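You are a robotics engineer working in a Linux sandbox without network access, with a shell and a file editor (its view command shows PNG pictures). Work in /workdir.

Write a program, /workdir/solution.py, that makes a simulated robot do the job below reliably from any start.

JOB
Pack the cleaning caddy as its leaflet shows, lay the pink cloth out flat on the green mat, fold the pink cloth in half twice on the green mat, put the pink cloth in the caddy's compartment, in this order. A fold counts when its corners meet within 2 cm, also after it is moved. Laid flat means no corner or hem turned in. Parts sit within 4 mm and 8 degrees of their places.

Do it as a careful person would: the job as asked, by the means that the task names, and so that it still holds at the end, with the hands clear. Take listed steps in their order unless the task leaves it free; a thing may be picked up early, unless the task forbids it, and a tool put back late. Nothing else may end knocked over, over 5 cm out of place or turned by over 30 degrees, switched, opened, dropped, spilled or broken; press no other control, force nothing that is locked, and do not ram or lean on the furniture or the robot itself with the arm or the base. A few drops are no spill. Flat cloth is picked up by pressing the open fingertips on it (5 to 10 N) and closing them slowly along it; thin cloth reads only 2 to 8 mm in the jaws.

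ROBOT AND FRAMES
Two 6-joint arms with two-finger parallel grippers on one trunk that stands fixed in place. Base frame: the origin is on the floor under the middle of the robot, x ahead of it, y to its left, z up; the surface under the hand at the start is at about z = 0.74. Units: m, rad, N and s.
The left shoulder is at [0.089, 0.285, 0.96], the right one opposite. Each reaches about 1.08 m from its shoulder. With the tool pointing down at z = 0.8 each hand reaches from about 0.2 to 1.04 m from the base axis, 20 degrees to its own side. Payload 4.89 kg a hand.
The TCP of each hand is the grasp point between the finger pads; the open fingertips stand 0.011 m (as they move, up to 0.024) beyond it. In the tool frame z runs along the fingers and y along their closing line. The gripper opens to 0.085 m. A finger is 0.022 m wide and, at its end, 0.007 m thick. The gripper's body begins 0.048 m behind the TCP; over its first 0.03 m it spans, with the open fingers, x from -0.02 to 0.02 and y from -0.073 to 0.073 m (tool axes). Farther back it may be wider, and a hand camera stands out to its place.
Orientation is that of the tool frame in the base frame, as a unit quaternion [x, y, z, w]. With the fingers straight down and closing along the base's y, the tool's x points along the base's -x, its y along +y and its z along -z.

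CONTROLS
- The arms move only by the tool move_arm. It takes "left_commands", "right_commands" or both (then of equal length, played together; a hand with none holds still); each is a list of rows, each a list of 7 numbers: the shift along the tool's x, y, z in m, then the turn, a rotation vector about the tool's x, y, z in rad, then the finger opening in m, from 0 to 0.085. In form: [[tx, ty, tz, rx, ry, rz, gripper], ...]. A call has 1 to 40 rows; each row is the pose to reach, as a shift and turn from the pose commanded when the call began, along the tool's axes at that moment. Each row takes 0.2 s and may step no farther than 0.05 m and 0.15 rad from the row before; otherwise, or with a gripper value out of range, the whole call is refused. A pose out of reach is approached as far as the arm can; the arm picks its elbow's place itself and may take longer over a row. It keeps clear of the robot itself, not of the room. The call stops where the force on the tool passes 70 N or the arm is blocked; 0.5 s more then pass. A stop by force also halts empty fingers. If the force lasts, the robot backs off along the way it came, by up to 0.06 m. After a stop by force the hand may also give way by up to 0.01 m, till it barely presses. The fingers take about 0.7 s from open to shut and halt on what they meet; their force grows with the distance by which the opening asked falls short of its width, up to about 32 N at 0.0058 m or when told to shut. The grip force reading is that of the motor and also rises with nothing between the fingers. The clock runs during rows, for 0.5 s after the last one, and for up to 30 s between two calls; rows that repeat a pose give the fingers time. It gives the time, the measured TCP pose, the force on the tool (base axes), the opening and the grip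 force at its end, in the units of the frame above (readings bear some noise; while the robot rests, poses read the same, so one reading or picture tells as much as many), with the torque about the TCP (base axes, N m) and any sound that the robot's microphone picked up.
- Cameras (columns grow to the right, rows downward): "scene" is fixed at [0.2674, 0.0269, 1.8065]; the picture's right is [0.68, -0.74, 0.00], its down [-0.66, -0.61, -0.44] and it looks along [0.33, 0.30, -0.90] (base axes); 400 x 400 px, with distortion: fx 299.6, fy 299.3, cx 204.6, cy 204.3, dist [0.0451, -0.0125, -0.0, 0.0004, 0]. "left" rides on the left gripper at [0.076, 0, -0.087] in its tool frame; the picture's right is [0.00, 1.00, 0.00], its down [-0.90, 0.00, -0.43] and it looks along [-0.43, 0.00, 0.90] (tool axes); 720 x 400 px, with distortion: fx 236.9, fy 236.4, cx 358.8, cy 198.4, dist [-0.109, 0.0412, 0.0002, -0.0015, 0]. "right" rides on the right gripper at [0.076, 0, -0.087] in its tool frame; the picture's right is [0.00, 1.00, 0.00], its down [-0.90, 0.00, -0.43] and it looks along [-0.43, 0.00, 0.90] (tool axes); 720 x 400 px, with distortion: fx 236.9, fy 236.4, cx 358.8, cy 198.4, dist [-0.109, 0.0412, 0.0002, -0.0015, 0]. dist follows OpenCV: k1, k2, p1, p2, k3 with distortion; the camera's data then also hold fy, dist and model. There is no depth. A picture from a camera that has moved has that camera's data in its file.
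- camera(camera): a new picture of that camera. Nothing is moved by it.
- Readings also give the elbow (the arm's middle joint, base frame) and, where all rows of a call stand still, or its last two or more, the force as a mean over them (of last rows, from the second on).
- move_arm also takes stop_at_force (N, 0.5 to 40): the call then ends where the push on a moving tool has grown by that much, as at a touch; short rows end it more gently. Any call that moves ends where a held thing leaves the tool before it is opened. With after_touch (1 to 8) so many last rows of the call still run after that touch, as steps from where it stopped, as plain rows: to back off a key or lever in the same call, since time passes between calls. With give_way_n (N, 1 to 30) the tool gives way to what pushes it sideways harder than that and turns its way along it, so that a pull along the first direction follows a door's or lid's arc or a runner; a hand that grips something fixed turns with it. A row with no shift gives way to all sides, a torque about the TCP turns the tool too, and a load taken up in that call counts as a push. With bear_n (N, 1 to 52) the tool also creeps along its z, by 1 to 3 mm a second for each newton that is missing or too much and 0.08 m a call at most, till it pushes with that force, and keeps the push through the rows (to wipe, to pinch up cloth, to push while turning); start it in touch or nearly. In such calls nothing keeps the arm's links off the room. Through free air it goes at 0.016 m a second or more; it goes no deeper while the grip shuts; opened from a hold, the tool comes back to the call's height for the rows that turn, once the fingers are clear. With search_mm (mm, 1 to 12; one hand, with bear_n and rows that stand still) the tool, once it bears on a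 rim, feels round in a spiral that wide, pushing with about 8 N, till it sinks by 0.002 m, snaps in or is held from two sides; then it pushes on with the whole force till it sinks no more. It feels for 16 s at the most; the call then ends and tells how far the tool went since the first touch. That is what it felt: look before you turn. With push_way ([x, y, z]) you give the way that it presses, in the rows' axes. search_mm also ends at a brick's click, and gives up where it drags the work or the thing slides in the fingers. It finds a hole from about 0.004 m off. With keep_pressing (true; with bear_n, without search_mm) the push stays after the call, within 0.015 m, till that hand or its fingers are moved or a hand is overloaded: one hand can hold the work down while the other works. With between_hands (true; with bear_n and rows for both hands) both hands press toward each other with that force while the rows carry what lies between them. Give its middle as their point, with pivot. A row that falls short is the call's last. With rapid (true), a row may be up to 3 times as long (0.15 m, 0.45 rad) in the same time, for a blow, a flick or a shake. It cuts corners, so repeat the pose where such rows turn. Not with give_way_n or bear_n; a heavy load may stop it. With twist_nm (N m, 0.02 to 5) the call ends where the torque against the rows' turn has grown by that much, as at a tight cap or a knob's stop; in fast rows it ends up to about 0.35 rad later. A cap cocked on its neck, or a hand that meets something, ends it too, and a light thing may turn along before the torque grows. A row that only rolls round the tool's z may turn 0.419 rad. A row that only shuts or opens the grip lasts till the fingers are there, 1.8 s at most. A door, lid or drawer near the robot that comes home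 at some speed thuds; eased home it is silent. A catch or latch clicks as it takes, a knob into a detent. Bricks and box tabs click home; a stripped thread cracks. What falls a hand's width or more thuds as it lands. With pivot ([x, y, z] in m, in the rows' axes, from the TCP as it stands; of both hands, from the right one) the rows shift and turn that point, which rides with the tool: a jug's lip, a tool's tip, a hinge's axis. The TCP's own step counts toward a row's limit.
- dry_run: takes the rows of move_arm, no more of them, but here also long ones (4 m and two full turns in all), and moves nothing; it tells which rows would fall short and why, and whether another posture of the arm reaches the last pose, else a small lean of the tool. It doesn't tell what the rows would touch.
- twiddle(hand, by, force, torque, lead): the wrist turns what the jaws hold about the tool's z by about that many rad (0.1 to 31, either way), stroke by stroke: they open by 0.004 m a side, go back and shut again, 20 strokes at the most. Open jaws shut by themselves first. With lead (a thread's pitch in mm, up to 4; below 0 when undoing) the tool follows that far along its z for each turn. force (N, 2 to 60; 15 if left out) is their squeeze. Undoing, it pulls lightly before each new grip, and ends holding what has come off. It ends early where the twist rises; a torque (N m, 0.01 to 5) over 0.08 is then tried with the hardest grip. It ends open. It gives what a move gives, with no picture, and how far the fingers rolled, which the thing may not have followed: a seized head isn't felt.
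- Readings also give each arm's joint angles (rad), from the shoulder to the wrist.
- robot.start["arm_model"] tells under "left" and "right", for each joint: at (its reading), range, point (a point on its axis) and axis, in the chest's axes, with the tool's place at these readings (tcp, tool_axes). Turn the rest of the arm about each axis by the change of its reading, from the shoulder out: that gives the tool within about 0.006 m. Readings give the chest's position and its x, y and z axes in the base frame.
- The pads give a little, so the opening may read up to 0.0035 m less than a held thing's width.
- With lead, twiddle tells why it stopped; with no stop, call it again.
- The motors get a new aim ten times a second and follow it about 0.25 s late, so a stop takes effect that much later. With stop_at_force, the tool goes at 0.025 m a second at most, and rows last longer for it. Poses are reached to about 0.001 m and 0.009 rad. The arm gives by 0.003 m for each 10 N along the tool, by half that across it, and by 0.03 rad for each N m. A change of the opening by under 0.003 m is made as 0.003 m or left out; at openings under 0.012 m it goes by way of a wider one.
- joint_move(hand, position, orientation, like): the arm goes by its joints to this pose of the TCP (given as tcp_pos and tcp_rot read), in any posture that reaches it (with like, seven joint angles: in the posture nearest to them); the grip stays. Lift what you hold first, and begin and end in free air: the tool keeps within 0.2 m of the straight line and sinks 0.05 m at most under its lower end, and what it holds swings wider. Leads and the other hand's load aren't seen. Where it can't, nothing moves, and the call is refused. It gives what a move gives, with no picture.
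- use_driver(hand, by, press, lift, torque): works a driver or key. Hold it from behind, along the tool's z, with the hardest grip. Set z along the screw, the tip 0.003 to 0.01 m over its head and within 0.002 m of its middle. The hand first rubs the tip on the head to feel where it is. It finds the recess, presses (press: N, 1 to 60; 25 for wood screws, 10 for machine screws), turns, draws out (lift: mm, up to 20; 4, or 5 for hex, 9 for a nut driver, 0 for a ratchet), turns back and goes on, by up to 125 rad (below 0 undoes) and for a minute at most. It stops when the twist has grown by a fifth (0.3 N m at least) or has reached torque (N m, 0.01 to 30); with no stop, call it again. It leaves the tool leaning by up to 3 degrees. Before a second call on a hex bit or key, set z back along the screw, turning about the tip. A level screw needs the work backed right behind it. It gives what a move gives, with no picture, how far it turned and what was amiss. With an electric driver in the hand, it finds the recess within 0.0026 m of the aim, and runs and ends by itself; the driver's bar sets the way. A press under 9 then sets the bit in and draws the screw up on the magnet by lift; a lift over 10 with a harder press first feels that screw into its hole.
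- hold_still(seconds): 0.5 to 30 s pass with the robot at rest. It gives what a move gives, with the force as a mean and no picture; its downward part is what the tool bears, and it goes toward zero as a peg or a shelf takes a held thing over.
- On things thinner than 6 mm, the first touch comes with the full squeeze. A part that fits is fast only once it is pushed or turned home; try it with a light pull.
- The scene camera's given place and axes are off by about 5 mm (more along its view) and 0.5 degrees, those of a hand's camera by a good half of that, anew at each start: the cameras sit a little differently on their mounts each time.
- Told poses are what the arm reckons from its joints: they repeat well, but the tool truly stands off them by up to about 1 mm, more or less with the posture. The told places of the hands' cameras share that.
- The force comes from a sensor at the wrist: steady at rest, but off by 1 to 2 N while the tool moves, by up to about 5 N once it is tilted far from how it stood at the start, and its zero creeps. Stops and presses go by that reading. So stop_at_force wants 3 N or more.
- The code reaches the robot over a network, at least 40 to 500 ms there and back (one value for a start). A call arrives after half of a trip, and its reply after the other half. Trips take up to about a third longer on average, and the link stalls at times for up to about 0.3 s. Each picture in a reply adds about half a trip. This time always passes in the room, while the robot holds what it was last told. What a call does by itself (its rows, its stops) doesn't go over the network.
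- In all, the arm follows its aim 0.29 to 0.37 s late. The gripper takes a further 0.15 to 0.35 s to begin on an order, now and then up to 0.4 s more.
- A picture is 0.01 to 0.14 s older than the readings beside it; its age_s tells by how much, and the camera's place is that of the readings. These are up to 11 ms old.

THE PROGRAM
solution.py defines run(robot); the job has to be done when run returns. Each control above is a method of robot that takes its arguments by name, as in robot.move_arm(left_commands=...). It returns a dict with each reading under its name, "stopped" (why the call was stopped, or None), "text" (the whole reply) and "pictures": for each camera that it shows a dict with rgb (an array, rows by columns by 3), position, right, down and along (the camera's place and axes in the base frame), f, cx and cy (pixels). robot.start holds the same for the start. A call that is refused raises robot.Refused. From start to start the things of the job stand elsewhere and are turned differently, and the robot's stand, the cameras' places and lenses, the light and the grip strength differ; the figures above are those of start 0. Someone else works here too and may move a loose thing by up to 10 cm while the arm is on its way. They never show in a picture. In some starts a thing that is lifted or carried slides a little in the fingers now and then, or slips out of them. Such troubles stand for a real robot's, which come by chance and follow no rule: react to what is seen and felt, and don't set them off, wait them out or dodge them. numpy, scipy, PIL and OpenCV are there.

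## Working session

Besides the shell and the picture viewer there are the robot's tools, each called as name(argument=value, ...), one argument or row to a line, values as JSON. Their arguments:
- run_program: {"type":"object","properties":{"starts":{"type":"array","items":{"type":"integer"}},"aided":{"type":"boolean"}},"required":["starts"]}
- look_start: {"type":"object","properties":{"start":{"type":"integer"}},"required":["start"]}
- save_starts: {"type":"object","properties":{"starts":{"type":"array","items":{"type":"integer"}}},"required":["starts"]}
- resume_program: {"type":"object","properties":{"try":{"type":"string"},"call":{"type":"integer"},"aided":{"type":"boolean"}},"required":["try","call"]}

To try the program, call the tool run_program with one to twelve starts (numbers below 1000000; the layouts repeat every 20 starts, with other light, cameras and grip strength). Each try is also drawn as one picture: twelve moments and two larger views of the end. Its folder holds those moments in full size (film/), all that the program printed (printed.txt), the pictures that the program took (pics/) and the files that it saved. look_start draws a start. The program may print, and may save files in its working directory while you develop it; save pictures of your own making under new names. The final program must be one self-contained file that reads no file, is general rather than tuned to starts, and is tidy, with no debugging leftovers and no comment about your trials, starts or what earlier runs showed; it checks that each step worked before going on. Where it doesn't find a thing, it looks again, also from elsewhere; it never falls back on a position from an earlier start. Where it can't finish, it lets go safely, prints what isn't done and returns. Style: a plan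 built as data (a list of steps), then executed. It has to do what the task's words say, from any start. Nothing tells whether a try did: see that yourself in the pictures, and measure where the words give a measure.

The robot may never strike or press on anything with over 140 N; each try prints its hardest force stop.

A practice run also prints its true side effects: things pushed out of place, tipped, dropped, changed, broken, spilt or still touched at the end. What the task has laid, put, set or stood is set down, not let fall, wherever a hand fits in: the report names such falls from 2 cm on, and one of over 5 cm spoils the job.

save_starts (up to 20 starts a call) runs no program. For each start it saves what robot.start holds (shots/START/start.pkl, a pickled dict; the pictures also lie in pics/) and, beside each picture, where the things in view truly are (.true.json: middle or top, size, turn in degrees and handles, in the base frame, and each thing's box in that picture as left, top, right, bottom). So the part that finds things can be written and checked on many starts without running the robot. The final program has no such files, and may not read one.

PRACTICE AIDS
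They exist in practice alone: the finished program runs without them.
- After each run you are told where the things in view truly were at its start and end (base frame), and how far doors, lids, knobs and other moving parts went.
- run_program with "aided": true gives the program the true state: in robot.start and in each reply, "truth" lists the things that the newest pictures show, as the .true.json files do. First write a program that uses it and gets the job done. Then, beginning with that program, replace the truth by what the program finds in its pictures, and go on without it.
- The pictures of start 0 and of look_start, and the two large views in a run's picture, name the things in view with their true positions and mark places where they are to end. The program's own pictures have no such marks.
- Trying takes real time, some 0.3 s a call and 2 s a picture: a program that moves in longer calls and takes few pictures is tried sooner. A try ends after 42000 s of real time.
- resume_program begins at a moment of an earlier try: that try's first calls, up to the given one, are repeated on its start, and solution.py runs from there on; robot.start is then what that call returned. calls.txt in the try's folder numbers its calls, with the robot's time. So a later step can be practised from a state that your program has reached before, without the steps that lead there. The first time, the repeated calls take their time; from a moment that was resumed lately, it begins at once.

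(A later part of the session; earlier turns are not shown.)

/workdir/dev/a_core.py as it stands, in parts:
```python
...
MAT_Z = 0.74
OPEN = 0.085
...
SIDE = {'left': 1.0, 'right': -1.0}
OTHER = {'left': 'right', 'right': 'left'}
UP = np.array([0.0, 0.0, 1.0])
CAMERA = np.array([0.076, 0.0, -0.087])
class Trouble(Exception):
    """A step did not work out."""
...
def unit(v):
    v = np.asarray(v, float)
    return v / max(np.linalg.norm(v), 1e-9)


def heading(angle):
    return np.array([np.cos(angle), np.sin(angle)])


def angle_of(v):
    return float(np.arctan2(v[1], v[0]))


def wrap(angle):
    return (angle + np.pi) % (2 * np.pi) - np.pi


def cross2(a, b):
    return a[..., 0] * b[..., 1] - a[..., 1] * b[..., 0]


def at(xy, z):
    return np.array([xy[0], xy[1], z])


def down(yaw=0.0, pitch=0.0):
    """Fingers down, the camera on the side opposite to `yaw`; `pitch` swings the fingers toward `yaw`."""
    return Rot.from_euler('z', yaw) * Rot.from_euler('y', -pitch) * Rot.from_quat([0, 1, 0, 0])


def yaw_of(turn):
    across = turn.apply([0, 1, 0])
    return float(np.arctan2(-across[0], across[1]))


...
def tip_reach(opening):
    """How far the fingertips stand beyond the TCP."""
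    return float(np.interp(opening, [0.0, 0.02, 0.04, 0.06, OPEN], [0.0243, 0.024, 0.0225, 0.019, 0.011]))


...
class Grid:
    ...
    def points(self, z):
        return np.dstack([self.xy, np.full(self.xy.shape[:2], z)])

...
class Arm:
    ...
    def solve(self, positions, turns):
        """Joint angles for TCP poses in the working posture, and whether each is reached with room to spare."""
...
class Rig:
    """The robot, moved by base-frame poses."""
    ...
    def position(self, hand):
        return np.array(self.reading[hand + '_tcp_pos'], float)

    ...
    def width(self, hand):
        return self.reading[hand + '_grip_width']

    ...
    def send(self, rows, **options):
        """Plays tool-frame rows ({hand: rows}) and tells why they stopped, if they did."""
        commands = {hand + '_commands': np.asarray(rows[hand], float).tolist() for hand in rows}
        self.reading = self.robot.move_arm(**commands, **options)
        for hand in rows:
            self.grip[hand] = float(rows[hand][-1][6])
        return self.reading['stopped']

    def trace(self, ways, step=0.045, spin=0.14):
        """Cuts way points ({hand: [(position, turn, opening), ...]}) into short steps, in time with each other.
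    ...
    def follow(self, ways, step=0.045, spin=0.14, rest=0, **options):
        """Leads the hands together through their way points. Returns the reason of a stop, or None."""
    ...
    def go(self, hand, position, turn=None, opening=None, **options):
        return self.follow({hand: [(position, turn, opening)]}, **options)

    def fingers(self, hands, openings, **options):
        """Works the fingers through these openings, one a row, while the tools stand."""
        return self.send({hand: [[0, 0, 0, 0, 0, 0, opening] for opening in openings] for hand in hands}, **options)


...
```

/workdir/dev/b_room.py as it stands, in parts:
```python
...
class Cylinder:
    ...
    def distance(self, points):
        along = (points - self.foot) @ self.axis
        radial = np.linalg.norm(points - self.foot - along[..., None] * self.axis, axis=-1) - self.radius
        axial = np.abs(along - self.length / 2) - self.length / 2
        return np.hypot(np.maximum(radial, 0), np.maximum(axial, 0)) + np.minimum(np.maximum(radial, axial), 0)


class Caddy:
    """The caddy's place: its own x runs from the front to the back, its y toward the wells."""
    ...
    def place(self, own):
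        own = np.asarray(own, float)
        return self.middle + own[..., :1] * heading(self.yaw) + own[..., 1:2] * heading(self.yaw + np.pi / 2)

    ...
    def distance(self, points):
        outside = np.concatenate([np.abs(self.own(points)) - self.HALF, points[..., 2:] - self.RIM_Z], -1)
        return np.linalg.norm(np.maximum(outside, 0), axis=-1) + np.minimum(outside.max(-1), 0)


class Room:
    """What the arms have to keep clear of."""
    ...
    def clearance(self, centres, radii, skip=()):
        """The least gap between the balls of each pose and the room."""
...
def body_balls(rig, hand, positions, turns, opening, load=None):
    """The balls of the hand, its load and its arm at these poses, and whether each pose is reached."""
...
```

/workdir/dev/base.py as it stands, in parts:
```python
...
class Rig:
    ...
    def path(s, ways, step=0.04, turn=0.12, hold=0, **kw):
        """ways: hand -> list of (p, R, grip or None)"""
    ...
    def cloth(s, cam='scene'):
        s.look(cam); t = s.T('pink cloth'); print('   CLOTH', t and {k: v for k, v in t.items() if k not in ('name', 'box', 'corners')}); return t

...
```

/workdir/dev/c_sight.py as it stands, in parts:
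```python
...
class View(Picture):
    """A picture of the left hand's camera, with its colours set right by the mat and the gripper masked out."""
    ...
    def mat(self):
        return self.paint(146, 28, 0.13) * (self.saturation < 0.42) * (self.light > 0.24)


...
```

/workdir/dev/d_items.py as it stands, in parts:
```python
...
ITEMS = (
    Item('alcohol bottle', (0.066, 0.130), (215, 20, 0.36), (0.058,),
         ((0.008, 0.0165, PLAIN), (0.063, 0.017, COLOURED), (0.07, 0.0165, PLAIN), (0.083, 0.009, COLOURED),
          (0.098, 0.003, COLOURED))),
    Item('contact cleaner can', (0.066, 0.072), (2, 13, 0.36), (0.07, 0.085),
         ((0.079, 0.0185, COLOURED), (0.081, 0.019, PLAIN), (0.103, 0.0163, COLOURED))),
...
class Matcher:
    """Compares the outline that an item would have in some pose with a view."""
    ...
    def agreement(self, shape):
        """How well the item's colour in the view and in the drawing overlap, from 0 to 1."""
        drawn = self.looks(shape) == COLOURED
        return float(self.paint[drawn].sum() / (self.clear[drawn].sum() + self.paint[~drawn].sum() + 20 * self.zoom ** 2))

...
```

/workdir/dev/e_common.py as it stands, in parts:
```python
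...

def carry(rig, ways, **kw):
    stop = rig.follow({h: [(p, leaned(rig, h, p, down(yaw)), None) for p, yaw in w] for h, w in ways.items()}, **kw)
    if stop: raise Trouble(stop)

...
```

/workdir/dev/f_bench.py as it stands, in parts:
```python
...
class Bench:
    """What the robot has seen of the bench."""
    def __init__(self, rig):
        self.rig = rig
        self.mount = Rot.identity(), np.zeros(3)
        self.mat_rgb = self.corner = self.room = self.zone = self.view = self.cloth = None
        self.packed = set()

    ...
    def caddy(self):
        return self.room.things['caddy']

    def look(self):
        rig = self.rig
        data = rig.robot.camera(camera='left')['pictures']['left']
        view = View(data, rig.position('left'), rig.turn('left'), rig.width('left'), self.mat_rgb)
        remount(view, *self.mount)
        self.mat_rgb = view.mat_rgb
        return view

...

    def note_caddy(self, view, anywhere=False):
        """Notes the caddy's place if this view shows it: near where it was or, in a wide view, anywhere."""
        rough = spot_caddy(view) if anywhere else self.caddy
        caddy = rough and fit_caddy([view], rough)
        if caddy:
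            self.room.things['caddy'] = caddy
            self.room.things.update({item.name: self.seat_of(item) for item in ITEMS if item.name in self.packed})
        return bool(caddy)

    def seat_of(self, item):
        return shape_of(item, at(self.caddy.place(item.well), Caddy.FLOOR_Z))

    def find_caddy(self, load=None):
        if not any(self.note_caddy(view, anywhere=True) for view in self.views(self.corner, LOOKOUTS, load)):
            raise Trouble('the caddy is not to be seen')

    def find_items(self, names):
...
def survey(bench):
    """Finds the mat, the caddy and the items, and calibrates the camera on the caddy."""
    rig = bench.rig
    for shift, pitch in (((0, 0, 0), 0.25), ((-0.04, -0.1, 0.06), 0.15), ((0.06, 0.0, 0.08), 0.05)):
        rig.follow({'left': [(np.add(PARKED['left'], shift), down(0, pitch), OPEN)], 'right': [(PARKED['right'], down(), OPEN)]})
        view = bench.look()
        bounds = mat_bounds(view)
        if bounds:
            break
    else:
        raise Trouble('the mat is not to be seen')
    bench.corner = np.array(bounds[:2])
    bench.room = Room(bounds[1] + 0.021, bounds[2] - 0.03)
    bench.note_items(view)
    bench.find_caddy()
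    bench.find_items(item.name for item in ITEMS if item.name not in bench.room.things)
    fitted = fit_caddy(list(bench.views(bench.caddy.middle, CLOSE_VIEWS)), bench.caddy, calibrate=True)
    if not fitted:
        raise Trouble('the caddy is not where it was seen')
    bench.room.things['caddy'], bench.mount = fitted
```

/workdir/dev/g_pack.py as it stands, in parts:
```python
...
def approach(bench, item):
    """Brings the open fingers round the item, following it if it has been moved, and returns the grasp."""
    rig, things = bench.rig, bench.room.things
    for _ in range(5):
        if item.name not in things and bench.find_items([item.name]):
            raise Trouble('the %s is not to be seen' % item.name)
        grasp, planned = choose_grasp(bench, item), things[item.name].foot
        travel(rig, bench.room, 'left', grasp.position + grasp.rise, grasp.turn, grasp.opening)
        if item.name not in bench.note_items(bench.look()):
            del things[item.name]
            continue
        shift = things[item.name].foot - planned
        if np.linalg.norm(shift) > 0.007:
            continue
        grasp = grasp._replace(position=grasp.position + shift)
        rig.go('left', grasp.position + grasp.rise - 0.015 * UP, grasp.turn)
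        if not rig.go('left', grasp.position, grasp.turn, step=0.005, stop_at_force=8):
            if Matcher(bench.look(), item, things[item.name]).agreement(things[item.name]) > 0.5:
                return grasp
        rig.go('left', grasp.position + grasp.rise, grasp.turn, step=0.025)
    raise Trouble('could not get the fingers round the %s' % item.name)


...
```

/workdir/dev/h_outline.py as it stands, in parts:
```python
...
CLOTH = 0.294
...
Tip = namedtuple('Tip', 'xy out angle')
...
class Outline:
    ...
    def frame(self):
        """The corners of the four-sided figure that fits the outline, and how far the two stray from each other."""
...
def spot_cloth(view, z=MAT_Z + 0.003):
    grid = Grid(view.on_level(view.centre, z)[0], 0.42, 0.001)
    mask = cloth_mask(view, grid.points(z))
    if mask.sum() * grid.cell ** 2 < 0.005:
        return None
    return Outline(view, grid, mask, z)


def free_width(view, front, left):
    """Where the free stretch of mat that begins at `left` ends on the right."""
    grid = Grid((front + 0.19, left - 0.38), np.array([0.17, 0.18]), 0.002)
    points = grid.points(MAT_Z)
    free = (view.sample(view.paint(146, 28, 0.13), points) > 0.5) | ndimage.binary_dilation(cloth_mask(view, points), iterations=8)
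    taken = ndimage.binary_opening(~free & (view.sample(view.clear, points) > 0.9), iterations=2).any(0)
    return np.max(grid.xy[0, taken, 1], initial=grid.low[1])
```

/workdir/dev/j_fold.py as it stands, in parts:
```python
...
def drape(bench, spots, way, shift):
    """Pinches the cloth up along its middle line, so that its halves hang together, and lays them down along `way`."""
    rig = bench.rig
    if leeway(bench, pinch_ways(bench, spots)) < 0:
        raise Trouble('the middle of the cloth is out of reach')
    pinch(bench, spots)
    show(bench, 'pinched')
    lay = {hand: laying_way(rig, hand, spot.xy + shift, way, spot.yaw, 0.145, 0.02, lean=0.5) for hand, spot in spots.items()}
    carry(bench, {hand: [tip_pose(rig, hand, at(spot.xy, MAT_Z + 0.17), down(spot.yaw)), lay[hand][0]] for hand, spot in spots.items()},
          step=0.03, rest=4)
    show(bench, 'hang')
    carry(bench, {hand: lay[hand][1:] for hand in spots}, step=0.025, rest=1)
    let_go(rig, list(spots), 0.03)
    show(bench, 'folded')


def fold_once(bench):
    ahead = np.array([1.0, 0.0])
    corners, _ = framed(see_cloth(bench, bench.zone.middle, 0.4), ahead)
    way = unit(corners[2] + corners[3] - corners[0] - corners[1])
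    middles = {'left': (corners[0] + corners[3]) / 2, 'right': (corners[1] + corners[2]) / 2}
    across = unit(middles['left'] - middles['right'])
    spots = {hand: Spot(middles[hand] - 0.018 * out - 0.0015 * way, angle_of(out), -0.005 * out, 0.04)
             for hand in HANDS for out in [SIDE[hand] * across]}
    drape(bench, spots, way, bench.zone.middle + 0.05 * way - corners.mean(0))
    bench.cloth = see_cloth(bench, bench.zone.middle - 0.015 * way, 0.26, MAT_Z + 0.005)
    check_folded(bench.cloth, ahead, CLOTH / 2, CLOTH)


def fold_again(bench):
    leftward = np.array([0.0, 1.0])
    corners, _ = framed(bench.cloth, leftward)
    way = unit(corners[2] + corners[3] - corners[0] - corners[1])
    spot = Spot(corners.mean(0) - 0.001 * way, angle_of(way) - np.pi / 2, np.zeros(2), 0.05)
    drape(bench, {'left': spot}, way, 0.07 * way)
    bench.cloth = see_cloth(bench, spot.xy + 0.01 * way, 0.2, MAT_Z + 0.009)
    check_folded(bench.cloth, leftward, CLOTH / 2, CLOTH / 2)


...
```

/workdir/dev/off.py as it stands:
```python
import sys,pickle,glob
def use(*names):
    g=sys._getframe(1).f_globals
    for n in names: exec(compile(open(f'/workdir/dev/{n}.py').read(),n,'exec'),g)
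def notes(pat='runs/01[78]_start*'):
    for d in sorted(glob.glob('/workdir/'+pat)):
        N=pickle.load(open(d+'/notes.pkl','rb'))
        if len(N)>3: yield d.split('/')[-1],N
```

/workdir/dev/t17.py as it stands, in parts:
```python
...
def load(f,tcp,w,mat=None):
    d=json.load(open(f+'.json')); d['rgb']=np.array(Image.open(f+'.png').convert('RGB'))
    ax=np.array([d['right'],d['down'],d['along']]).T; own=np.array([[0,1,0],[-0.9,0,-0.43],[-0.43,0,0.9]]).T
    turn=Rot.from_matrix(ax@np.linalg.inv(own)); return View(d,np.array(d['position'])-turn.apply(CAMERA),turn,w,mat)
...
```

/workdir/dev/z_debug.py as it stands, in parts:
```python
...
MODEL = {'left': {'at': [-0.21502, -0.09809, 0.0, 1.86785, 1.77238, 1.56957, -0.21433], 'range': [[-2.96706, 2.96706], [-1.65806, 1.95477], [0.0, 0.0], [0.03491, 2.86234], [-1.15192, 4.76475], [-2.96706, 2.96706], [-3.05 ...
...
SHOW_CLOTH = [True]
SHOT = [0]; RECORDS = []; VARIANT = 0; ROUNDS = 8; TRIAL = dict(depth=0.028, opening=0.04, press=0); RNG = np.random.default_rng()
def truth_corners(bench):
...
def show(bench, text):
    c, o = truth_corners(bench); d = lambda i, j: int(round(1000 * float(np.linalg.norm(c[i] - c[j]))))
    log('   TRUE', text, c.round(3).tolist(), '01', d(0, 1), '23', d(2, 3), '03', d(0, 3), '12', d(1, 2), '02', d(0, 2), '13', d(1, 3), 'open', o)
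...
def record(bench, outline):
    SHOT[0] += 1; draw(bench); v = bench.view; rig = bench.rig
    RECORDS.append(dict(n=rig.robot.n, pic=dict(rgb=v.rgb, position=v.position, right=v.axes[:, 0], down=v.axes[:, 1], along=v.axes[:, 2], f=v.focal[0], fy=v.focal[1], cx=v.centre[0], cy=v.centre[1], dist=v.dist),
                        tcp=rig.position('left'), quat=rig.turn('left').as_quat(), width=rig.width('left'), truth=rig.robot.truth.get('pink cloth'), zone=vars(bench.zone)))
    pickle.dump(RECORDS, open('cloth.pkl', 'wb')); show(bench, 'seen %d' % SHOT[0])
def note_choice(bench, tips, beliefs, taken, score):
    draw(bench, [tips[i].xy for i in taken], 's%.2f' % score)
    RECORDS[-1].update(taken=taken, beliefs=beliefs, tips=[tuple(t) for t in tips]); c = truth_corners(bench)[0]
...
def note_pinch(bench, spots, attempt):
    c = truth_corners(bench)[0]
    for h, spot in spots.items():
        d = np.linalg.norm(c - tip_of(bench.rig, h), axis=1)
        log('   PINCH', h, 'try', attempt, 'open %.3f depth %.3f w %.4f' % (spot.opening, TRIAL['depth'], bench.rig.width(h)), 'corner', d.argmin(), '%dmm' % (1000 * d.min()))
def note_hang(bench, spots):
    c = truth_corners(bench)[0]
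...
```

View /workdir/my/a.png

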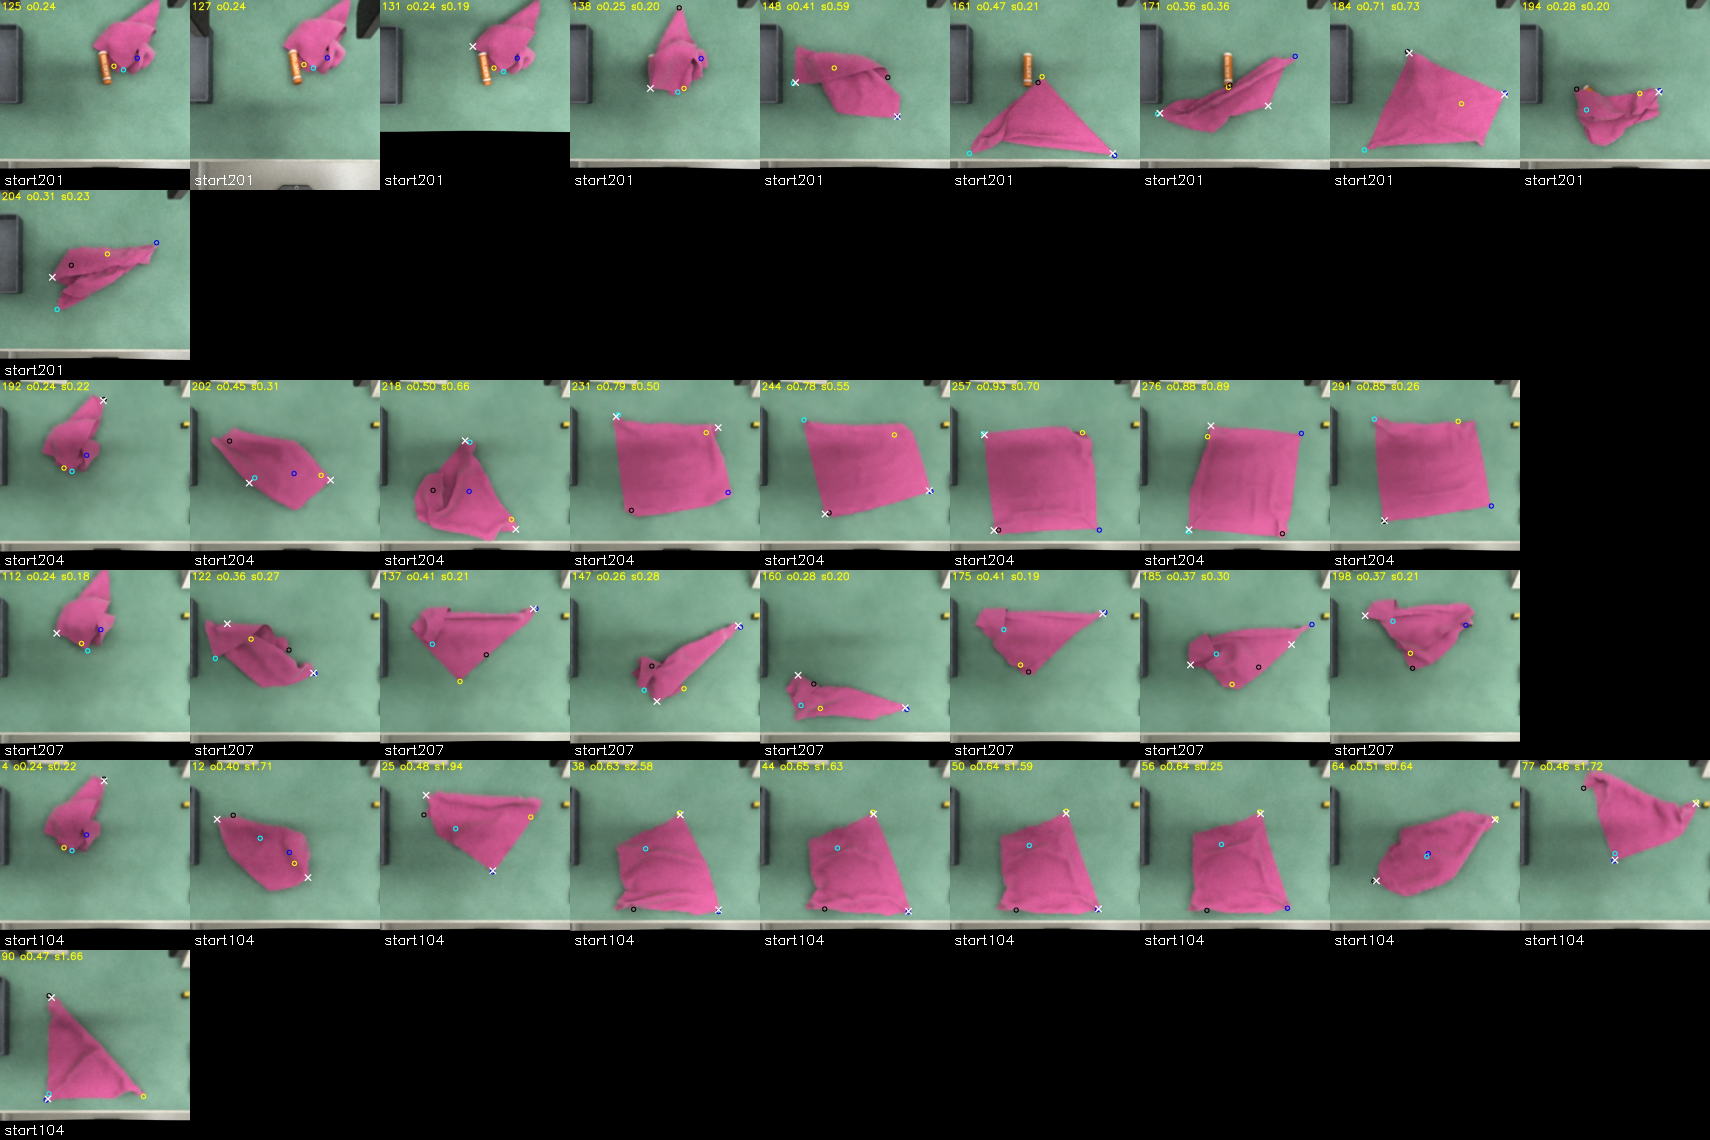

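```bash
cd /workdir; cp dev/i_cloth.py dev/i_cloth_v2.py; cat > dev/i_cloth.py <<'E'


# ---------------------------------------------------------------- handling the cloth

Spot = namedtuple('Spot', 'xy out flip opening')
Spot.yaw = property(lambda spot: wrap(angle_of(spot.out) + spot.flip))
Release = namedtuple('Release', 'xy belief')


class Zone:
    """The free part of the mat, in which the cloth is worked."""

    def __init__(self, front, back, right, left):
        self.front, self.back, self.right, self.left = front, back, right, left
        self.middle = np.array([front + 0.18, (right + left) / 2])


def tip_pose(rig, hand, tip, turn, opening=0.0):
    """The way point that has the fingertips at `tip`, with the tool leaned outward as far as the reach needs."""
    out = unit(at(tip[:2] - rig.arms[hand].points[0, :2], 0))
    turns = Rot.from_rotvec(np.arange(0, 0.9, 0.06)[:, None] * np.cross(out, UP)) * turn
    positions = tip - turns.apply(UP) * tip_reach(opening)
    best = int(np.argmax(rig.arms[hand].solve(positions + 0.008 * out, turns)[1]))
    return positions[best], turns[best], opening


def tip_of(rig, hand):
    return rig.position(hand) + rig.turn(hand).apply(UP) * tip_reach(rig.width(hand))


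def leeway(bench, ways):
    """The least gap, to the room or between the arms, along these ways; negative if they leave the reach."""
    rig = bench.rig
    count = len(next(iter(ways.values())))
    poses = rig.trace({hand: ways.get(hand, [(rig.position(hand), None, None)] * count) for hand in HANDS}, step=0.06, spin=0.25)
    balls, gaps = [], []
    for hand, way in poses.items():
        centres, radii, reached = body_balls(rig, hand, np.array([p for p, _, _ in way[1:]]),
                                             Rot.concatenate([r for _, r, _ in way[1:]]), 0.04)
        balls.append((centres, radii))
        gaps.append(np.where(reached, bench.room.clearance(centres, radii) + 0.008, -1.0).min())
    (left, left_radii), (right, right_radii) = balls
    return min(*gaps, (np.linalg.norm(left[:, :, None] - right[:, None], axis=-1) - left_radii[:, None] - right_radii).min())


def wrist_allows(hand, *yaws):
    return all(-2.9 < SIDE[hand] * yaw < 2.45 for yaw in yaws)


def aside(bench, hand):
    """Where a hand waits, out of the other's way and view."""
    zone = bench.zone
    return at((zone.front - 0.02, zone.middle[1] + SIDE[hand] * 0.31), 1.06), down(), OPEN


def raised(rig, hand, z=0.9):
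    return at(rig.position(hand), max(rig.position(hand)[2], z)), None, None


def see_cloth(bench, above=None, height=0.3, z=MAT_Z + 0.003):
    """The cloth's whole outline: from straight `above` a point if one is given, else from over the zone."""
    rig, zone = bench.rig, bench.zone
    eyes = [] if above is None else [(above, height, -0.15)]
    eyes += [(zone.middle + shift, 0.46, 0.0) for shift in ((-0.07, 0), (0.05, 0), (-0.15, 0), (-0.07, 0.22), (-0.07, -0.15))]
    for xy, rise, pitch in eyes:
        turn = down(0, pitch)
        tcp = at(xy, MAT_Z + rise) - turn.apply(CAMERA)
        way = tip_pose(rig, 'left', tcp + turn.apply(UP) * tip_reach(OPEN), turn, OPEN)
        waiting = way[0] + [-0.05, max(0.0, rig.position('right')[1] + 0.3 - way[0][1]), 0]
        rig.follow({'left': [raised(rig, 'left'), (waiting, *way[1:]), way],
                    'right': [raised(rig, 'right'), aside(bench, 'right'), aside(bench, 'right')]})
        bench.view = bench.look()
        outline = spot_cloth(bench.view, z)
        record(bench, outline)
        if outline and outline.whole:
            return outline
    raise Trouble('the cloth is not to be seen whole')


def find_zone(bench):
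    """Measures the free stretch of mat beside the caddy."""
    front, left = bench.corner[0], bench.caddy.place(Caddy.HALF * [[-1, -1], [1, -1]])[:, 1].min()
    back = min(bench.room.boards_x, front + 0.41)
    bench.zone = Zone(front, back, left - 0.46, left)
    see_cloth(bench)
    bench.zone = Zone(front, back, np.clip(free_width(bench.view, front, left), left - 0.5, left - 0.36), left)
    log('zone', vars(bench.zone))


def pinch_ways(bench, spots):
    """Way points down to just over the cloth; a hand that has no spot goes aside."""
    return {hand: [(at(spots[hand].xy, MAT_Z + rise + tip_reach(spots[hand].opening)), down(spots[hand].yaw), spots[hand].opening)
                   for rise in (0.11, 0.03, 0.007)] if hand in spots else [aside(bench, hand)] * 3 for hand in HANDS}


def holding(rig, hands=HANDS, least=0.0012):
    return [hand for hand in hands if rig.grip[hand] == 0 and least < rig.width(hand) < 0.016]


def let_go(rig, hands, opening=0.04):
    rig.fingers(hands, [opening])
    rig.follow({hand: [(rig.position(hand) - 0.07 * rig.turn(hand).apply(UP), None, None)] for hand in hands})


def pinch(bench, spots):
    """Pinches the cloth up at these spots; a hand that gets no firm hold tries again a little farther in."""
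    rig, empty = bench.rig, dict(spots)
    bench.spots = spots
    stopped = rig.follow(pinch_ways(bench, spots))
    for attempt in range(4):
        if stopped:
            break
        rig.send({hand: [[0, 0, 0, 0, 0, 0, opening] for opening in [spot.opening] * 2 + list(np.linspace(spot.opening, 0.012, 4)) + [0, 0]]
                  for hand, spot in empty.items()}, bear_n=7)
        note_pinch(bench, empty, attempt)
        empty = {hand: spot._replace(xy=spot.xy - 0.004 * spot.out, opening=spot.opening + 0.005)
                 for hand, spot in empty.items() if not holding(rig, [hand], 0.00215)}
        if not empty:
            return
        rig.fingers(list(empty), [0.015])
        rig.follow({hand: [(rig.position(hand) + 0.025 * UP, None, None)] for hand in empty})
        stopped = rig.follow({hand: pinch_ways(bench, empty)[hand][1:] for hand in empty}, rest=2)
    let_go(rig, list(spots))
    raise Trouble('the fingers have missed the cloth')


def carry(rig, ways, **options):
    """Moves the hands that hold the cloth, and checks that they still hold it."""
    stopped = rig.follow(ways, **options)
    if len(holding(rig, ways)) < len(ways):
        raise Trouble('the cloth has slipped from the fingers')
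    if stopped and 'stop_at_force' not in options:
        raise Trouble(stopped)


def laying_way(rig, hand, end, way, yaw, stations):
    """Way points along `way` to `end`; each station tells how far back and how high the fingertips are, and how the tool leans."""
    axis = np.cross(UP, at(way, 0))
    return [tip_pose(rig, hand, at(end - back * way, MAT_Z + rise), Rot.from_rotvec(lean * axis) * down(yaw))
            for back, rise, lean in stations]


def dragging(length, run):
    """Stations that sweep the lower end of a cloth, hanging `length` low, back along the mat and draw the rest out after it."""
    return (run, length + 0.025, 0), (run - 0.1, length - 0.035, 0), (0, 0.007, 0)


def trail(bench, hand):
    """Lets the cloth hang from the hand that holds it and trails it out across the zone. Returns where it was let go."""
    rig, zone, plans = bench.rig, bench.zone, []
    ends = np.array([[zone.front + 0.06, zone.left + 0.01], [zone.back - 0.04, zone.right + 0.07]])
    here, yaw_now = tip_of(rig, hand), yaw_of(rig.turn(hand))
    for start, end in (ends, ends[::-1]):
        yaw = wrap(angle_of(end - start) + bench.spots[hand].flip)
        way = [tip_pose(rig, hand, at(here + share * (at(zone.middle, 0) - here), max(here[2], MAT_Z + rise)),
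                        down(yaw_now + share * (yaw - yaw_now))) for share, rise in ((0, 0.05), (0.9, 0.37))]
        way += laying_way(rig, hand, end, unit(end - start), yaw, dragging(0.375, np.linalg.norm(end - start)))
        gap = leeway(bench, {hand: way, OTHER[hand]: [aside(bench, OTHER[hand])] * len(way)})
        plans.append((min(gap, 0.005) + wrist_allows(hand, yaw) - 0.001 * abs(yaw - yaw_now), way, end))
    _, way, end = max(plans, key=lambda plan: plan[0])
    log('   lanes', [round(p[0], 4) for p in plans])
    carry(rig, {hand: way[:3]}, step=0.04, rest=5)
    note_hang(bench, [hand])
    carry(rig, {hand: way[3:]}, step=0.03)
    show(bench, 'laid')
    let_go(rig, [hand])
    return {hand: end}


def lay_down(bench):
    """Frees the hands after a mishap; what one still holds of the cloth is trailed out. Returns where that was let go."""
    rig = bench.rig
    kept = holding(rig)[:1]
    free = [hand for hand in HANDS if hand not in kept]
    rig.fingers(free, [0.04])
    rig.follow({hand: [raised(rig, hand), aside(bench, hand)] for hand in free})
    try:
        return trail(bench, *kept) if kept else {}
    except Trouble:
        let_go(rig, kept)
        return {}


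# ---------------------------------------------------------------- laying the cloth flat

def spot_at(tip, flip):
    """Where and how to pinch the cloth at a tip of its outline."""
    return Spot(tip.xy - np.interp(np.degrees(tip.angle), [50, 75, 100, 140], [0.026, 0.023, 0.023, 0.02]) * tip.out, tip.out, flip, 0.04)


def plan_pick(bench, tip):
    """The spot at which one hand can best pinch the cloth by this tip, or None."""
    plans = []
    for hand, flip in itertools.product(HANDS, (0, np.pi)):
        spots = {hand: spot_at(tip, flip)}
        if wrist_allows(hand, spots[hand].yaw):
            gap = leeway(bench, pinch_ways(bench, spots))
            if gap > 0:
                plans.append((min(gap, 0.01) - 0.002 * abs(spots[hand].yaw), spots))
    return max(plans, key=lambda plan: plan[0])[1:] if plans else None


def pick_and_trail(bench, spots):
    pinch(bench, spots)
    return trail(bench, *spots)


def plan_spread(bench, outline, first, second):
    """How both hands can lift the cloth by these two tips and turn it to face the robot, or None."""
    rig, zone, plans = bench.rig, bench.zone, []
    for tips in (dict(zip(HANDS, pair)) for pair in ((first, second), (second, first))):
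        places = {hand: spot_at(tips[hand], 0).xy for hand in HANDS}
        chord, middle = places['left'] - places['right'], (places['left'] + places['right']) / 2
        swing, span = wrap(np.pi / 2 - angle_of(chord)), max(np.linalg.norm(chord) - 0.03, 0.17)
        way = np.sign(cross2(chord, outline.middle - middle))
        if abs(swing) > 2.0:
            continue
        for flips in itertools.product((0, np.pi), repeat=2):
            spots = {hand: spot_at(tips[hand], flip) for hand, flip in zip(HANDS, flips)}
            yaws = {hand: spots[hand].yaw + swing + wrap(SIDE[hand] * (2 - way) * np.pi / 4 - angle_of(tips[hand].out) - swing)
                    for hand in HANDS}
            if not all(wrist_allows(hand, spots[hand].yaw, yaws[hand]) for hand in HANDS):
                continue
            ways, lift = pinch_ways(bench, spots), {hand: [] for hand in HANDS}
            for hand, (share, rise) in itertools.product(HANDS, ((0, 0.05), (0.25, 0.15), (0.6, 0.26), (1, 0.33))):
                xy = (middle + share * (zone.middle - [0.03 * way, 0] - middle)
                      + SIDE[hand] * heading(angle_of(chord) + share * swing) * (span + (0.02 if not share else 0)) / 2)
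                lift[hand].append(tip_pose(rig, hand, at(xy, MAT_Z + rise), down(spots[hand].yaw + share * (yaws[hand] - spots[hand].yaw))))
            gap = leeway(bench, {hand: ways[hand] + lift[hand] for hand in HANDS})
            if gap > 0:
                effort = abs(swing) + 0.5 * sum(abs(spots[hand].yaw) + abs(yaws[hand]) for hand in HANDS)
                plans.append((min(gap, 0.01) - 0.002 * effort, spots, lift, yaws, way))
    return max(plans, key=lambda plan: plan[0])[1:] if plans else None


def spread(bench, spots, lift, yaws, way):
    """Holds the cloth up taut between both hands and draws it out on the mat. Returns where it was let go."""
    rig, zone = bench.rig, bench.zone
    pinch(bench, spots)
    carry(rig, lift, step=0.04)
    carry(rig, {hand: [(np.array([x, zone.middle[1] + SIDE[hand] * 0.185, z]), None, None)]
                for hand in HANDS for x, _, z in [rig.position(hand)]}, step=0.0025, stop_at_force=4)
    span = np.linalg.norm(tip_of(rig, 'left') - tip_of(rig, 'right'))
    log('   span %.3f way %d' % (span, way))
    if span > 0.35:
        raise Trouble('the hands hold opposite corners')
    start, end = (zone.front - 0.06, zone.back - 0.04) if way > 0 else (zone.back + 0.04, zone.front + 0.04)
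    ends = {hand: np.array([end, zone.middle[1] + SIDE[hand] * (span / 2 - 0.004)]) for hand in HANDS}
    stations = dragging(np.interp(span, [0.27, 0.3], [0.255, 0.235]), abs(end - start))
    lay = {hand: laying_way(rig, hand, ends[hand], np.array([way, 0]), yaws[hand], stations) for hand in HANDS}
    log('   lay leeway %.4f' % leeway(bench, lay))
    carry(rig, {hand: lay[hand][:1] for hand in HANDS}, step=0.025, rest=5)
    note_hang(bench, spots)
    carry(rig, {hand: lay[hand][1:] for hand in HANDS}, step=0.03)
    show(bench, 'laid')
    let_go(rig, HANDS)
    return ends


def plan_shove(bench, outline):
    """How one hand can press on the middle of a cloth that lies off the middle of the zone, or None."""
    if np.linalg.norm(outline.middle - bench.zone.middle) > 0.06:
        return plan_pick(bench, Tip(outline.middle + [0.01, 0], heading(0), np.pi))
    return None


def shove(bench, spots):
    """Slides the cloth to the middle of the zone under the fingertips."""
    rig, (hand,) = bench.rig, spots
    ways = pinch_ways(bench, spots)
    rig.follow({each: way[:2] for each, way in ways.items()})
    rig.go(hand, ways[hand][2][0] - 0.006 * UP, step=0.005, stop_at_force=3)
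    rig.go(hand, at(bench.zone.middle - [0.03, 0], rig.position(hand)[2]), step=0.02, bear_n=5)
    let_go(rig, [hand])
    return {}


def lies_flat(outline):
    corners, stray = outline.frame()
    sides = np.linalg.norm(corners - np.roll(corners, 1, 0), axis=1)
    log('   flat? sides', sides.round(3), 'stray %.3f area %.3f' % (stray, outline.area / CLOTH ** 2))
    return stray < 0.012 and np.abs(sides - CLOTH).max() < 0.015


def corner_beliefs(outline, tips, releases):
    """How surely each tip is one of the cloth's own corners: by its shape, and by how the cloth last hung."""
    places, angles = np.array([tip.xy for tip in tips]), np.degrees([tip.angle for tip in tips])
    beliefs = np.interp(np.linalg.norm(places - outline.middle, axis=1), [0.08, 0.17], [0.4, 0.75])
    if releases:
        offsets, single = places - releases[0].xy, len(releases) == 1
        drops = np.linalg.norm(offsets, axis=1) if single else np.abs(cross2(unit(releases[1].xy - releases[0].xy), offsets))
        beliefs += np.interp(drops.max() - drops, [0.025, 0.06], [1, 0]) * np.interp(drops, [0.17, 0.24], [0, 1]) * (0.95 - beliefs)
        for release in releases:
            near = np.linalg.norm(places - release.xy, axis=1) < 0.05
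            beliefs[near] = np.interp(drops.max(), [0.3, 0.345], [0.2, 0.9]) if single else 0.3 + 0.45 * release.belief
    return beliefs * np.interp(angles, [55, 80, 96, 106, 125, 150], [0.85, 1, 1, 0.5, 0.15, 0])


def spread_worth(outline, first, second, belief, other_belief):
    """The chance of a gain from lifting the cloth by a believed corner and a second point of the outline."""
    chord, share = second.xy - first.xy, outline.area / CLOTH ** 2
    span = np.linalg.norm(chord)
    longest = outline.line[np.argmax(np.linalg.norm(outline.line - first.xy, axis=1))] - first.xy
    diagonal = unit(longest) if np.linalg.norm(longest) > 0.34 else -first.out
    slant, other_slant = np.degrees(np.arccos(np.clip([unit(chord) @ diagonal, unit(chord) @ second.out], -1, 1)))
    neighbour = (other_belief * np.interp(span, [0.245, 0.278, 0.305, 0.32], [0, 1, 1, 0]) * np.interp(share, [0.45, 0.62], [0.4, 1])
                 * np.interp([slant, other_slant], [15, 33, 57, 75], [0, 1, 1, 0]).prod())
    flank = (np.interp(span, [0.18, 0.25, 0.325, 0.35], [0, 0.55, 0.55, 0]) * np.interp(slant, [5, 16, 35, 55, 70], [0, 0.8, 1, 1, 0])
             * np.interp(np.degrees(second.angle), [140, 175], [1, 0.9]) * np.interp(np.linalg.norm(longest), [0.3, 0.345], [0.4, 1])
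             * np.interp(share, [0.6, 0.75], [1, 0.6]))
    return belief * max(neighbour, flank)


def next_move(bench, outline, releases, afresh):
    """The most promising move that the arms can make: its routine, its plan and the belief in each hand's tip."""
    tips = outline.tips()
    beliefs = corner_beliefs(outline, tips, releases)
    anchor = releases[0].xy if len(releases) == 1 else outline.middle
    remoteness = np.array([np.linalg.norm(tip.xy - anchor) for tip in tips])
    choices = [(0.17 + 0.1 * beliefs[i] - 0.4 * (remoteness.max() - remoteness[i]) - 0.01 * tip.angle, (i,)) for i, tip in enumerate(tips)]
    if not afresh:
        choices += [(spread_worth(outline, tips[i], tips[j], beliefs[i], beliefs[j]), (i, j))
                    for i, j in itertools.permutations(range(len(tips)), 2)]
    for rank, (worth, taken) in enumerate(sorted(choices, reverse=True)):
        chosen = [tips[i] for i in taken]
        plan = plan_pick(bench, *chosen) if len(taken) == 1 else plan_spread(bench, outline, *chosen)
        if plan:
            note_choice(bench, tips, beliefs, taken, worth)
            held = {hand: beliefs[min(taken, key=lambda i: np.linalg.norm(tips[i].xy - spot.xy))] for hand, spot in plan[0].items()}
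            return (pick_and_trail if len(taken) == 1 else spread), plan, held
        log('   no way for', taken, round(worth, 2))
        plan = plan_shove(bench, outline) if rank == 0 else None
        if plan:
            return shove, plan, {}
    raise Trouble('no part of the cloth is within reach')


def lay_flat(bench, let_go_at=()):
    """Lifts and lays the cloth till it lies flat: what hangs lowest is a corner, and two neighbouring corners open it."""
    releases, idle, best = [Release(xy, 0.5) for xy in let_go_at], 0, 0.0
    for _ in range(ROUNDS):
        outline = see_cloth(bench)
        if lies_flat(outline):
            return
        idle = 0 if outline.area > best + 0.004 else idle + 1
        best = max(best, outline.area)
        routine, plan, held = next_move(bench, outline, releases, idle >= (2 if best < 0.7 * CLOTH ** 2 else 4))
        log('   MOVE', routine.__name__)
        try:
            places = routine(bench, *plan)
        except Trouble as trouble:
            log('TROUBLE', trouble)
            places = lay_down(bench)
        releases = [Release(xy, held.get(hand, 0.5)) for hand, xy in places.items()]
        if len(places) < 2:
            best = 0.0
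    raise Trouble('the cloth does not come to lie flat')
E
python3 - <<'E'
import re
p='/workdir/dev/j_fold.py'; s=open(p).read()
s=s.replace("""    lay = {hand: laying_way(rig, hand, spot.xy + shift, way, spot.yaw, 0.145, 0.02, lean=0.5) for hand, spot in spots.items()}
    carry(bench, {hand: [tip_pose(rig, hand, at(spot.xy, MAT_Z + 0.17), down(spot.yaw)), lay[hand][0]] for hand, spot in spots.items()},
          step=0.03, rest=4)""","""    stations = (0.18, 0.17, 0), (0.155, 0.14, 0), (0.095, 0.105, 0), (0, 0.014, 0.5)
    lay = {hand: laying_way(rig, hand, spot.xy + shift, way, spot.yaw, stations) for hand, spot in spots.items()}
    carry(rig, {hand: [tip_pose(rig, hand, at(spot.xy, MAT_Z + 0.17), down(spot.yaw)), lay[hand][0]] for hand, spot in spots.items()},
          step=0.03, rest=4)""")
s=s.replace('carry(bench,','carry(rig,')
s=s.replace("Spot(middles[hand] - 0.018 * out - 0.0015 * way, angle_of(out), -0.005 * out, 0.04)","Spot(middles[hand] - 0.018 * out - 0.0015 * way, out, 0, 0.04)")
s=s.replace("Spot(corners.mean(0) - 0.001 * way, angle_of(way) - np.pi / 2, np.zeros(2), 0.05)","Spot(corners.mean(0) - 0.001 * way, heading(angle_of(way) - np.pi / 2), 0, 0.05)")
open(p,'w').write(s)
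p='/workdir/dev/f_bench.py'; s=open(p).read()
s=s.replace("self.zone = self.view = self.cloth = None","self.zone = self.view = self.cloth = self.spots = None")
s=s.replace("""    bench.find_caddy()
    bench.find_items(""","""    bench.find_caddy()
    bench.room.boards_x = max(bench.room.boards_x, bench.caddy.middle[0] + Caddy.HALF[0] + 0.01)
    bench.find_items(""")
s=s.replace("""    def note_caddy(""","""    def hidden(self, view, name):
        \"\"\"Whether another item stands between the camera and this one.\"\"\"
        shape = self.room.things[name]
        sight = np.linspace(view.position, shape.foot + shape.axis * shape.length / 2, 40)
        return any(self.room.things[item.name].distance(sight).min() < 0.006
                   for item in ITEMS if item.name != name and item.name in self.room.things)

    def note_caddy(""")
open(p,'w').write(s)
p='/workdir/dev/g_pack.py'; s=open(p).read()
s=s.replace("""            if Matcher(bench.look(), item, things[item.name]).agreement(things[item.name]) > 0.5:
""","""            view = bench.look()
            if bench.hidden(view, item.name) or Matcher(view, item, things[item.name]).agreement(things[item.name]) > 0.5:
""")
open(p,'w').write(s)
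p='/workdir/dev/z_debug.py'; s=open(p).read()
s=s.replace("'open %.3f depth %.3f w %.4f' % (spot.opening, TRIAL['depth'], bench.rig.width(h))","'open %.3f w %.4f' % (spot.opening, bench.rig.width(h))").replace("ROUNDS = 8","ROUNDS = 11")
open(p,'w').write(s)
E
cat > dev/t15.py <<'E'
import sys,os; sys.path.insert(0,'/workdir/dev'); os.chdir('/tmp')
from off import *
use('a_core','b_room','c_sight','d_items','f_bench','g_pack','h_outline','i_cloth','j_fold','z_debug')
log=lambda *a: print(*a) if any(k in str(a[0]) for k in ('CHOICE','lanes','leeway','no way')) else None
class Fake:
    def __init__(s,tcp):
        s.start={'arm_model':MODEL,'chest position':[0,0,0.96],'chest axes':np.eye(3),'left_tcp_pos':tcp,'left_tcp_rot':[0,1,0,0],'right_tcp_pos':[0.4369,-0.279,1.06],'right_tcp_rot':[0,1,0,0],'left_grip_width':0.085,'right_grip_width':0.085}; s.n=0; s.truth={}
    def move_arm(s,**kw):
        r=dict(s.start); r['stopped']=None
        for h in HANDS:
            if h+'_commands' in kw:
                rows=np.array(kw[h+'_commands']); assert len(rows)<=40
                if kw.get('stop_at_force')==4: rows=rows[:8]; r['stopped']='force'
                d=np.diff(np.r_[np.zeros((1,3)),rows[:,:3]],axis=0); assert np.linalg.norm(d,axis=1).max()<=(0.15 if kw.get('rapid') else 0.05)
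                Rr=Rot.from_quat(r[h+'_tcp_rot']); r[h+'_tcp_pos']=np.array(r[h+'_tcp_pos'])+Rr.apply(rows[-1,:3]); r[h+'_tcp_rot']=(Rr*Rot.from_rotvec(rows[-1,3:6])).as_quat(); r[h+'_grip_width']=max(rows[-1,6],0.003)
        s.start=r; return r
def setup(r):
    rig=Rig(Fake(r['tcp'])); bench=Bench(rig); z=r['zone']; bench.corner=np.array([z['front'],z['left']+0.357]); bench.room=Room(bench.corner[1]+0.021,z['front']+float(os.environ.get('BACK',0.39))); bench.room.things['caddy']=Caddy((z['front']+0.253,z['left']+0.165),0)
    for item in ITEMS: bench.room.things[item.name]=bench.seat_of(item)
    bench.zone=Zone(z['front'],bench.room.boards_x,z['right'],z['left']); rig.robot.truth={'pink cloth':r['truth']}
    bench.view=View(r['pic'],r['tcp'],Rot.from_quat(r['quat']),r['width']); return bench
if __name__=='__main__':
  for a in sys.argv[1:]:
    d,ks=a.split(':'); R=pickle.load(open(glob.glob('/workdir/runs/*'+d+'/cloth.pkl')[-1],'rb'))
    for k in ks.split(','):
        r=R[int(k)]; bench=setup(r); o=spot_cloth(bench.view); record(bench,o)
        t=time.time(); routine,plan,held=next_move(bench,o,[],False); print(d,k,'front %.2f'%bench.zone.front,routine.__name__,{h:round(float(b),2) for h,b in held.items()},round(time.time()-t,1),'s')
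        try: routine(bench,*plan)
        except Trouble as e: print(e)
E
python3 dev/t15.py start200:1 start202:1,3 start203:1,7,8 start205:1 start206:1,8 start210:1,2 start211:7,8 start204:4,5,6,7 2>&1 | cut -c1-200
```

```text
   CHOICE (11,) 0.2 77/0.39/51mm 100/0.42/5mm 102/0.37/50mm *90/0.51/59mm 122/0.08/16mm
start200 1 front 0.45 pick_and_trail {'left': 0.51} 0.1 s
   lanes [1.0017, 1.0048]
   no way for (7,) 0.21
start202 1 front 0.46 shove {} 0.1 s
   CHOICE (21, 11) 0.35 43/0.64/9mm *91/0.58/1mm *47/0.64/4mm
start202 3 front 0.46 spread {'left': 0.64, 'right': 0.58} 0.3 s
   lay leeway 0.0204
   CHOICE (5,) 0.21 128/0.05/24mm *57/0.48/17mm 139/0.03/13mm 90/0.46/56mm 120/0.10/47mm
start203 1 front 0.41 pick_and_trail {'left': 0.48} 0.1 s
   lanes [1.0049, 1.0018]
   CHOICE (14,) 0.23 107/0.30/47mm 93/0.60/39mm *35/0.64/5mm 122/0.10/14mm
start203 7 front 0.41 pick_and_trail {'left': 0.64} 0.1 s
   lanes [1.003, 1.0039]
   CHOICE (34, 10) 0.51 *91/0.75/0mm 96/0.71/121mm 52/0.64/8mm *97/0.68/1mm
start203 8 front 0.41 spread {'left': 0.68, 'right': 0.75} 0.3 s
   lay leeway 0.0208
   no way for (7,) 0.2
start205 1 front 0.56 shove {} 0.1 s
   no way for (7,) 0.21
start206 1 front 0.55 shove {} 0.1 s
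   CHOICE (13, 24) 0.32 115/0.22/74mm *91/0.75/5mm *112/0.26/7mm 61/0.67/21mm
start206 8 front 0.55 spread {'left': 0.26, 'right': 0.75} 0.4 s
   lay leeway 0.0192
   CHOICE (5,) 0.21 133/0.04/34mm 126/0.06/19mm *53/0.48/2mm 131/0.04/92mm 128/0.06/4mm
start210 1 front 0.36 pick_and_trail {'left': 0.48} 0.1 s
   lanes [1.0041, 1.0028]
   CHOICE (20, 32) 0.35 89/0.75/2mm 124/0.10/130mm *86/0.75/3mm *119/0.16/121mm
start210 2 front 0.36 spread {'left': 0.75, 'right': 0.16} 0.3 s
   lay leeway 0.0208
   CHOICE (8, 30) 0.33 *51/0.64/2mm 49/0.64/7mm 135/0.04/86mm *93/0.49/3mm
start211 7 front 0.46 spread {'left': 0.49, 'right': 0.64} 0.3 s
   lay leeway 0.0208
   CHOICE (33, 25) 0.24 32/0.64/7mm 112/0.29/14mm *104/0.41/40mm *75/0.73/4mm
start211 8 front 0.46 spread {'left': 0.41, 'right': 0.73} 0.4 s
   lay leeway 0.0208
   CHOICE (14, 24) 0.5 98/0.66/11mm *82/0.75/36mm *61/0.66/7mm 117/0.22/15mm 142/0.03/22mm
start204 4 front 0.46 spread {'left': 0.66, 'right': 0.75} 0.4 s
   lay leeway 0.0204
   CHOICE (35, 10) 0.25 *95/0.75/4mm 136/0.05/35mm 72/0.72/4mm *109/0.33/11mm
start204 5 front 0.46 spread {'left': 0.33, 'right': 0.75} 0.4 s
   lay leeway 0.0208
   CHOICE (38, 9) 0.46 *83/0.75/2mm 117/0.22/29mm 89/0.75/3mm *99/0.62/13mm
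start204 6 front 0.46 spread {'left': 0.62, 'right': 0.75} 0.8 s
   lay leeway 0.0208
   CHOICE (30, 19) 0.56 92/0.75/10mm 86/0.75/2mm *86/0.75/37mm *88/0.75/5mm
start204 7 front 0.46 spread {'left': 0.75, 'right': 0.75} 0.8 s
   lay leeway 0.0204
```

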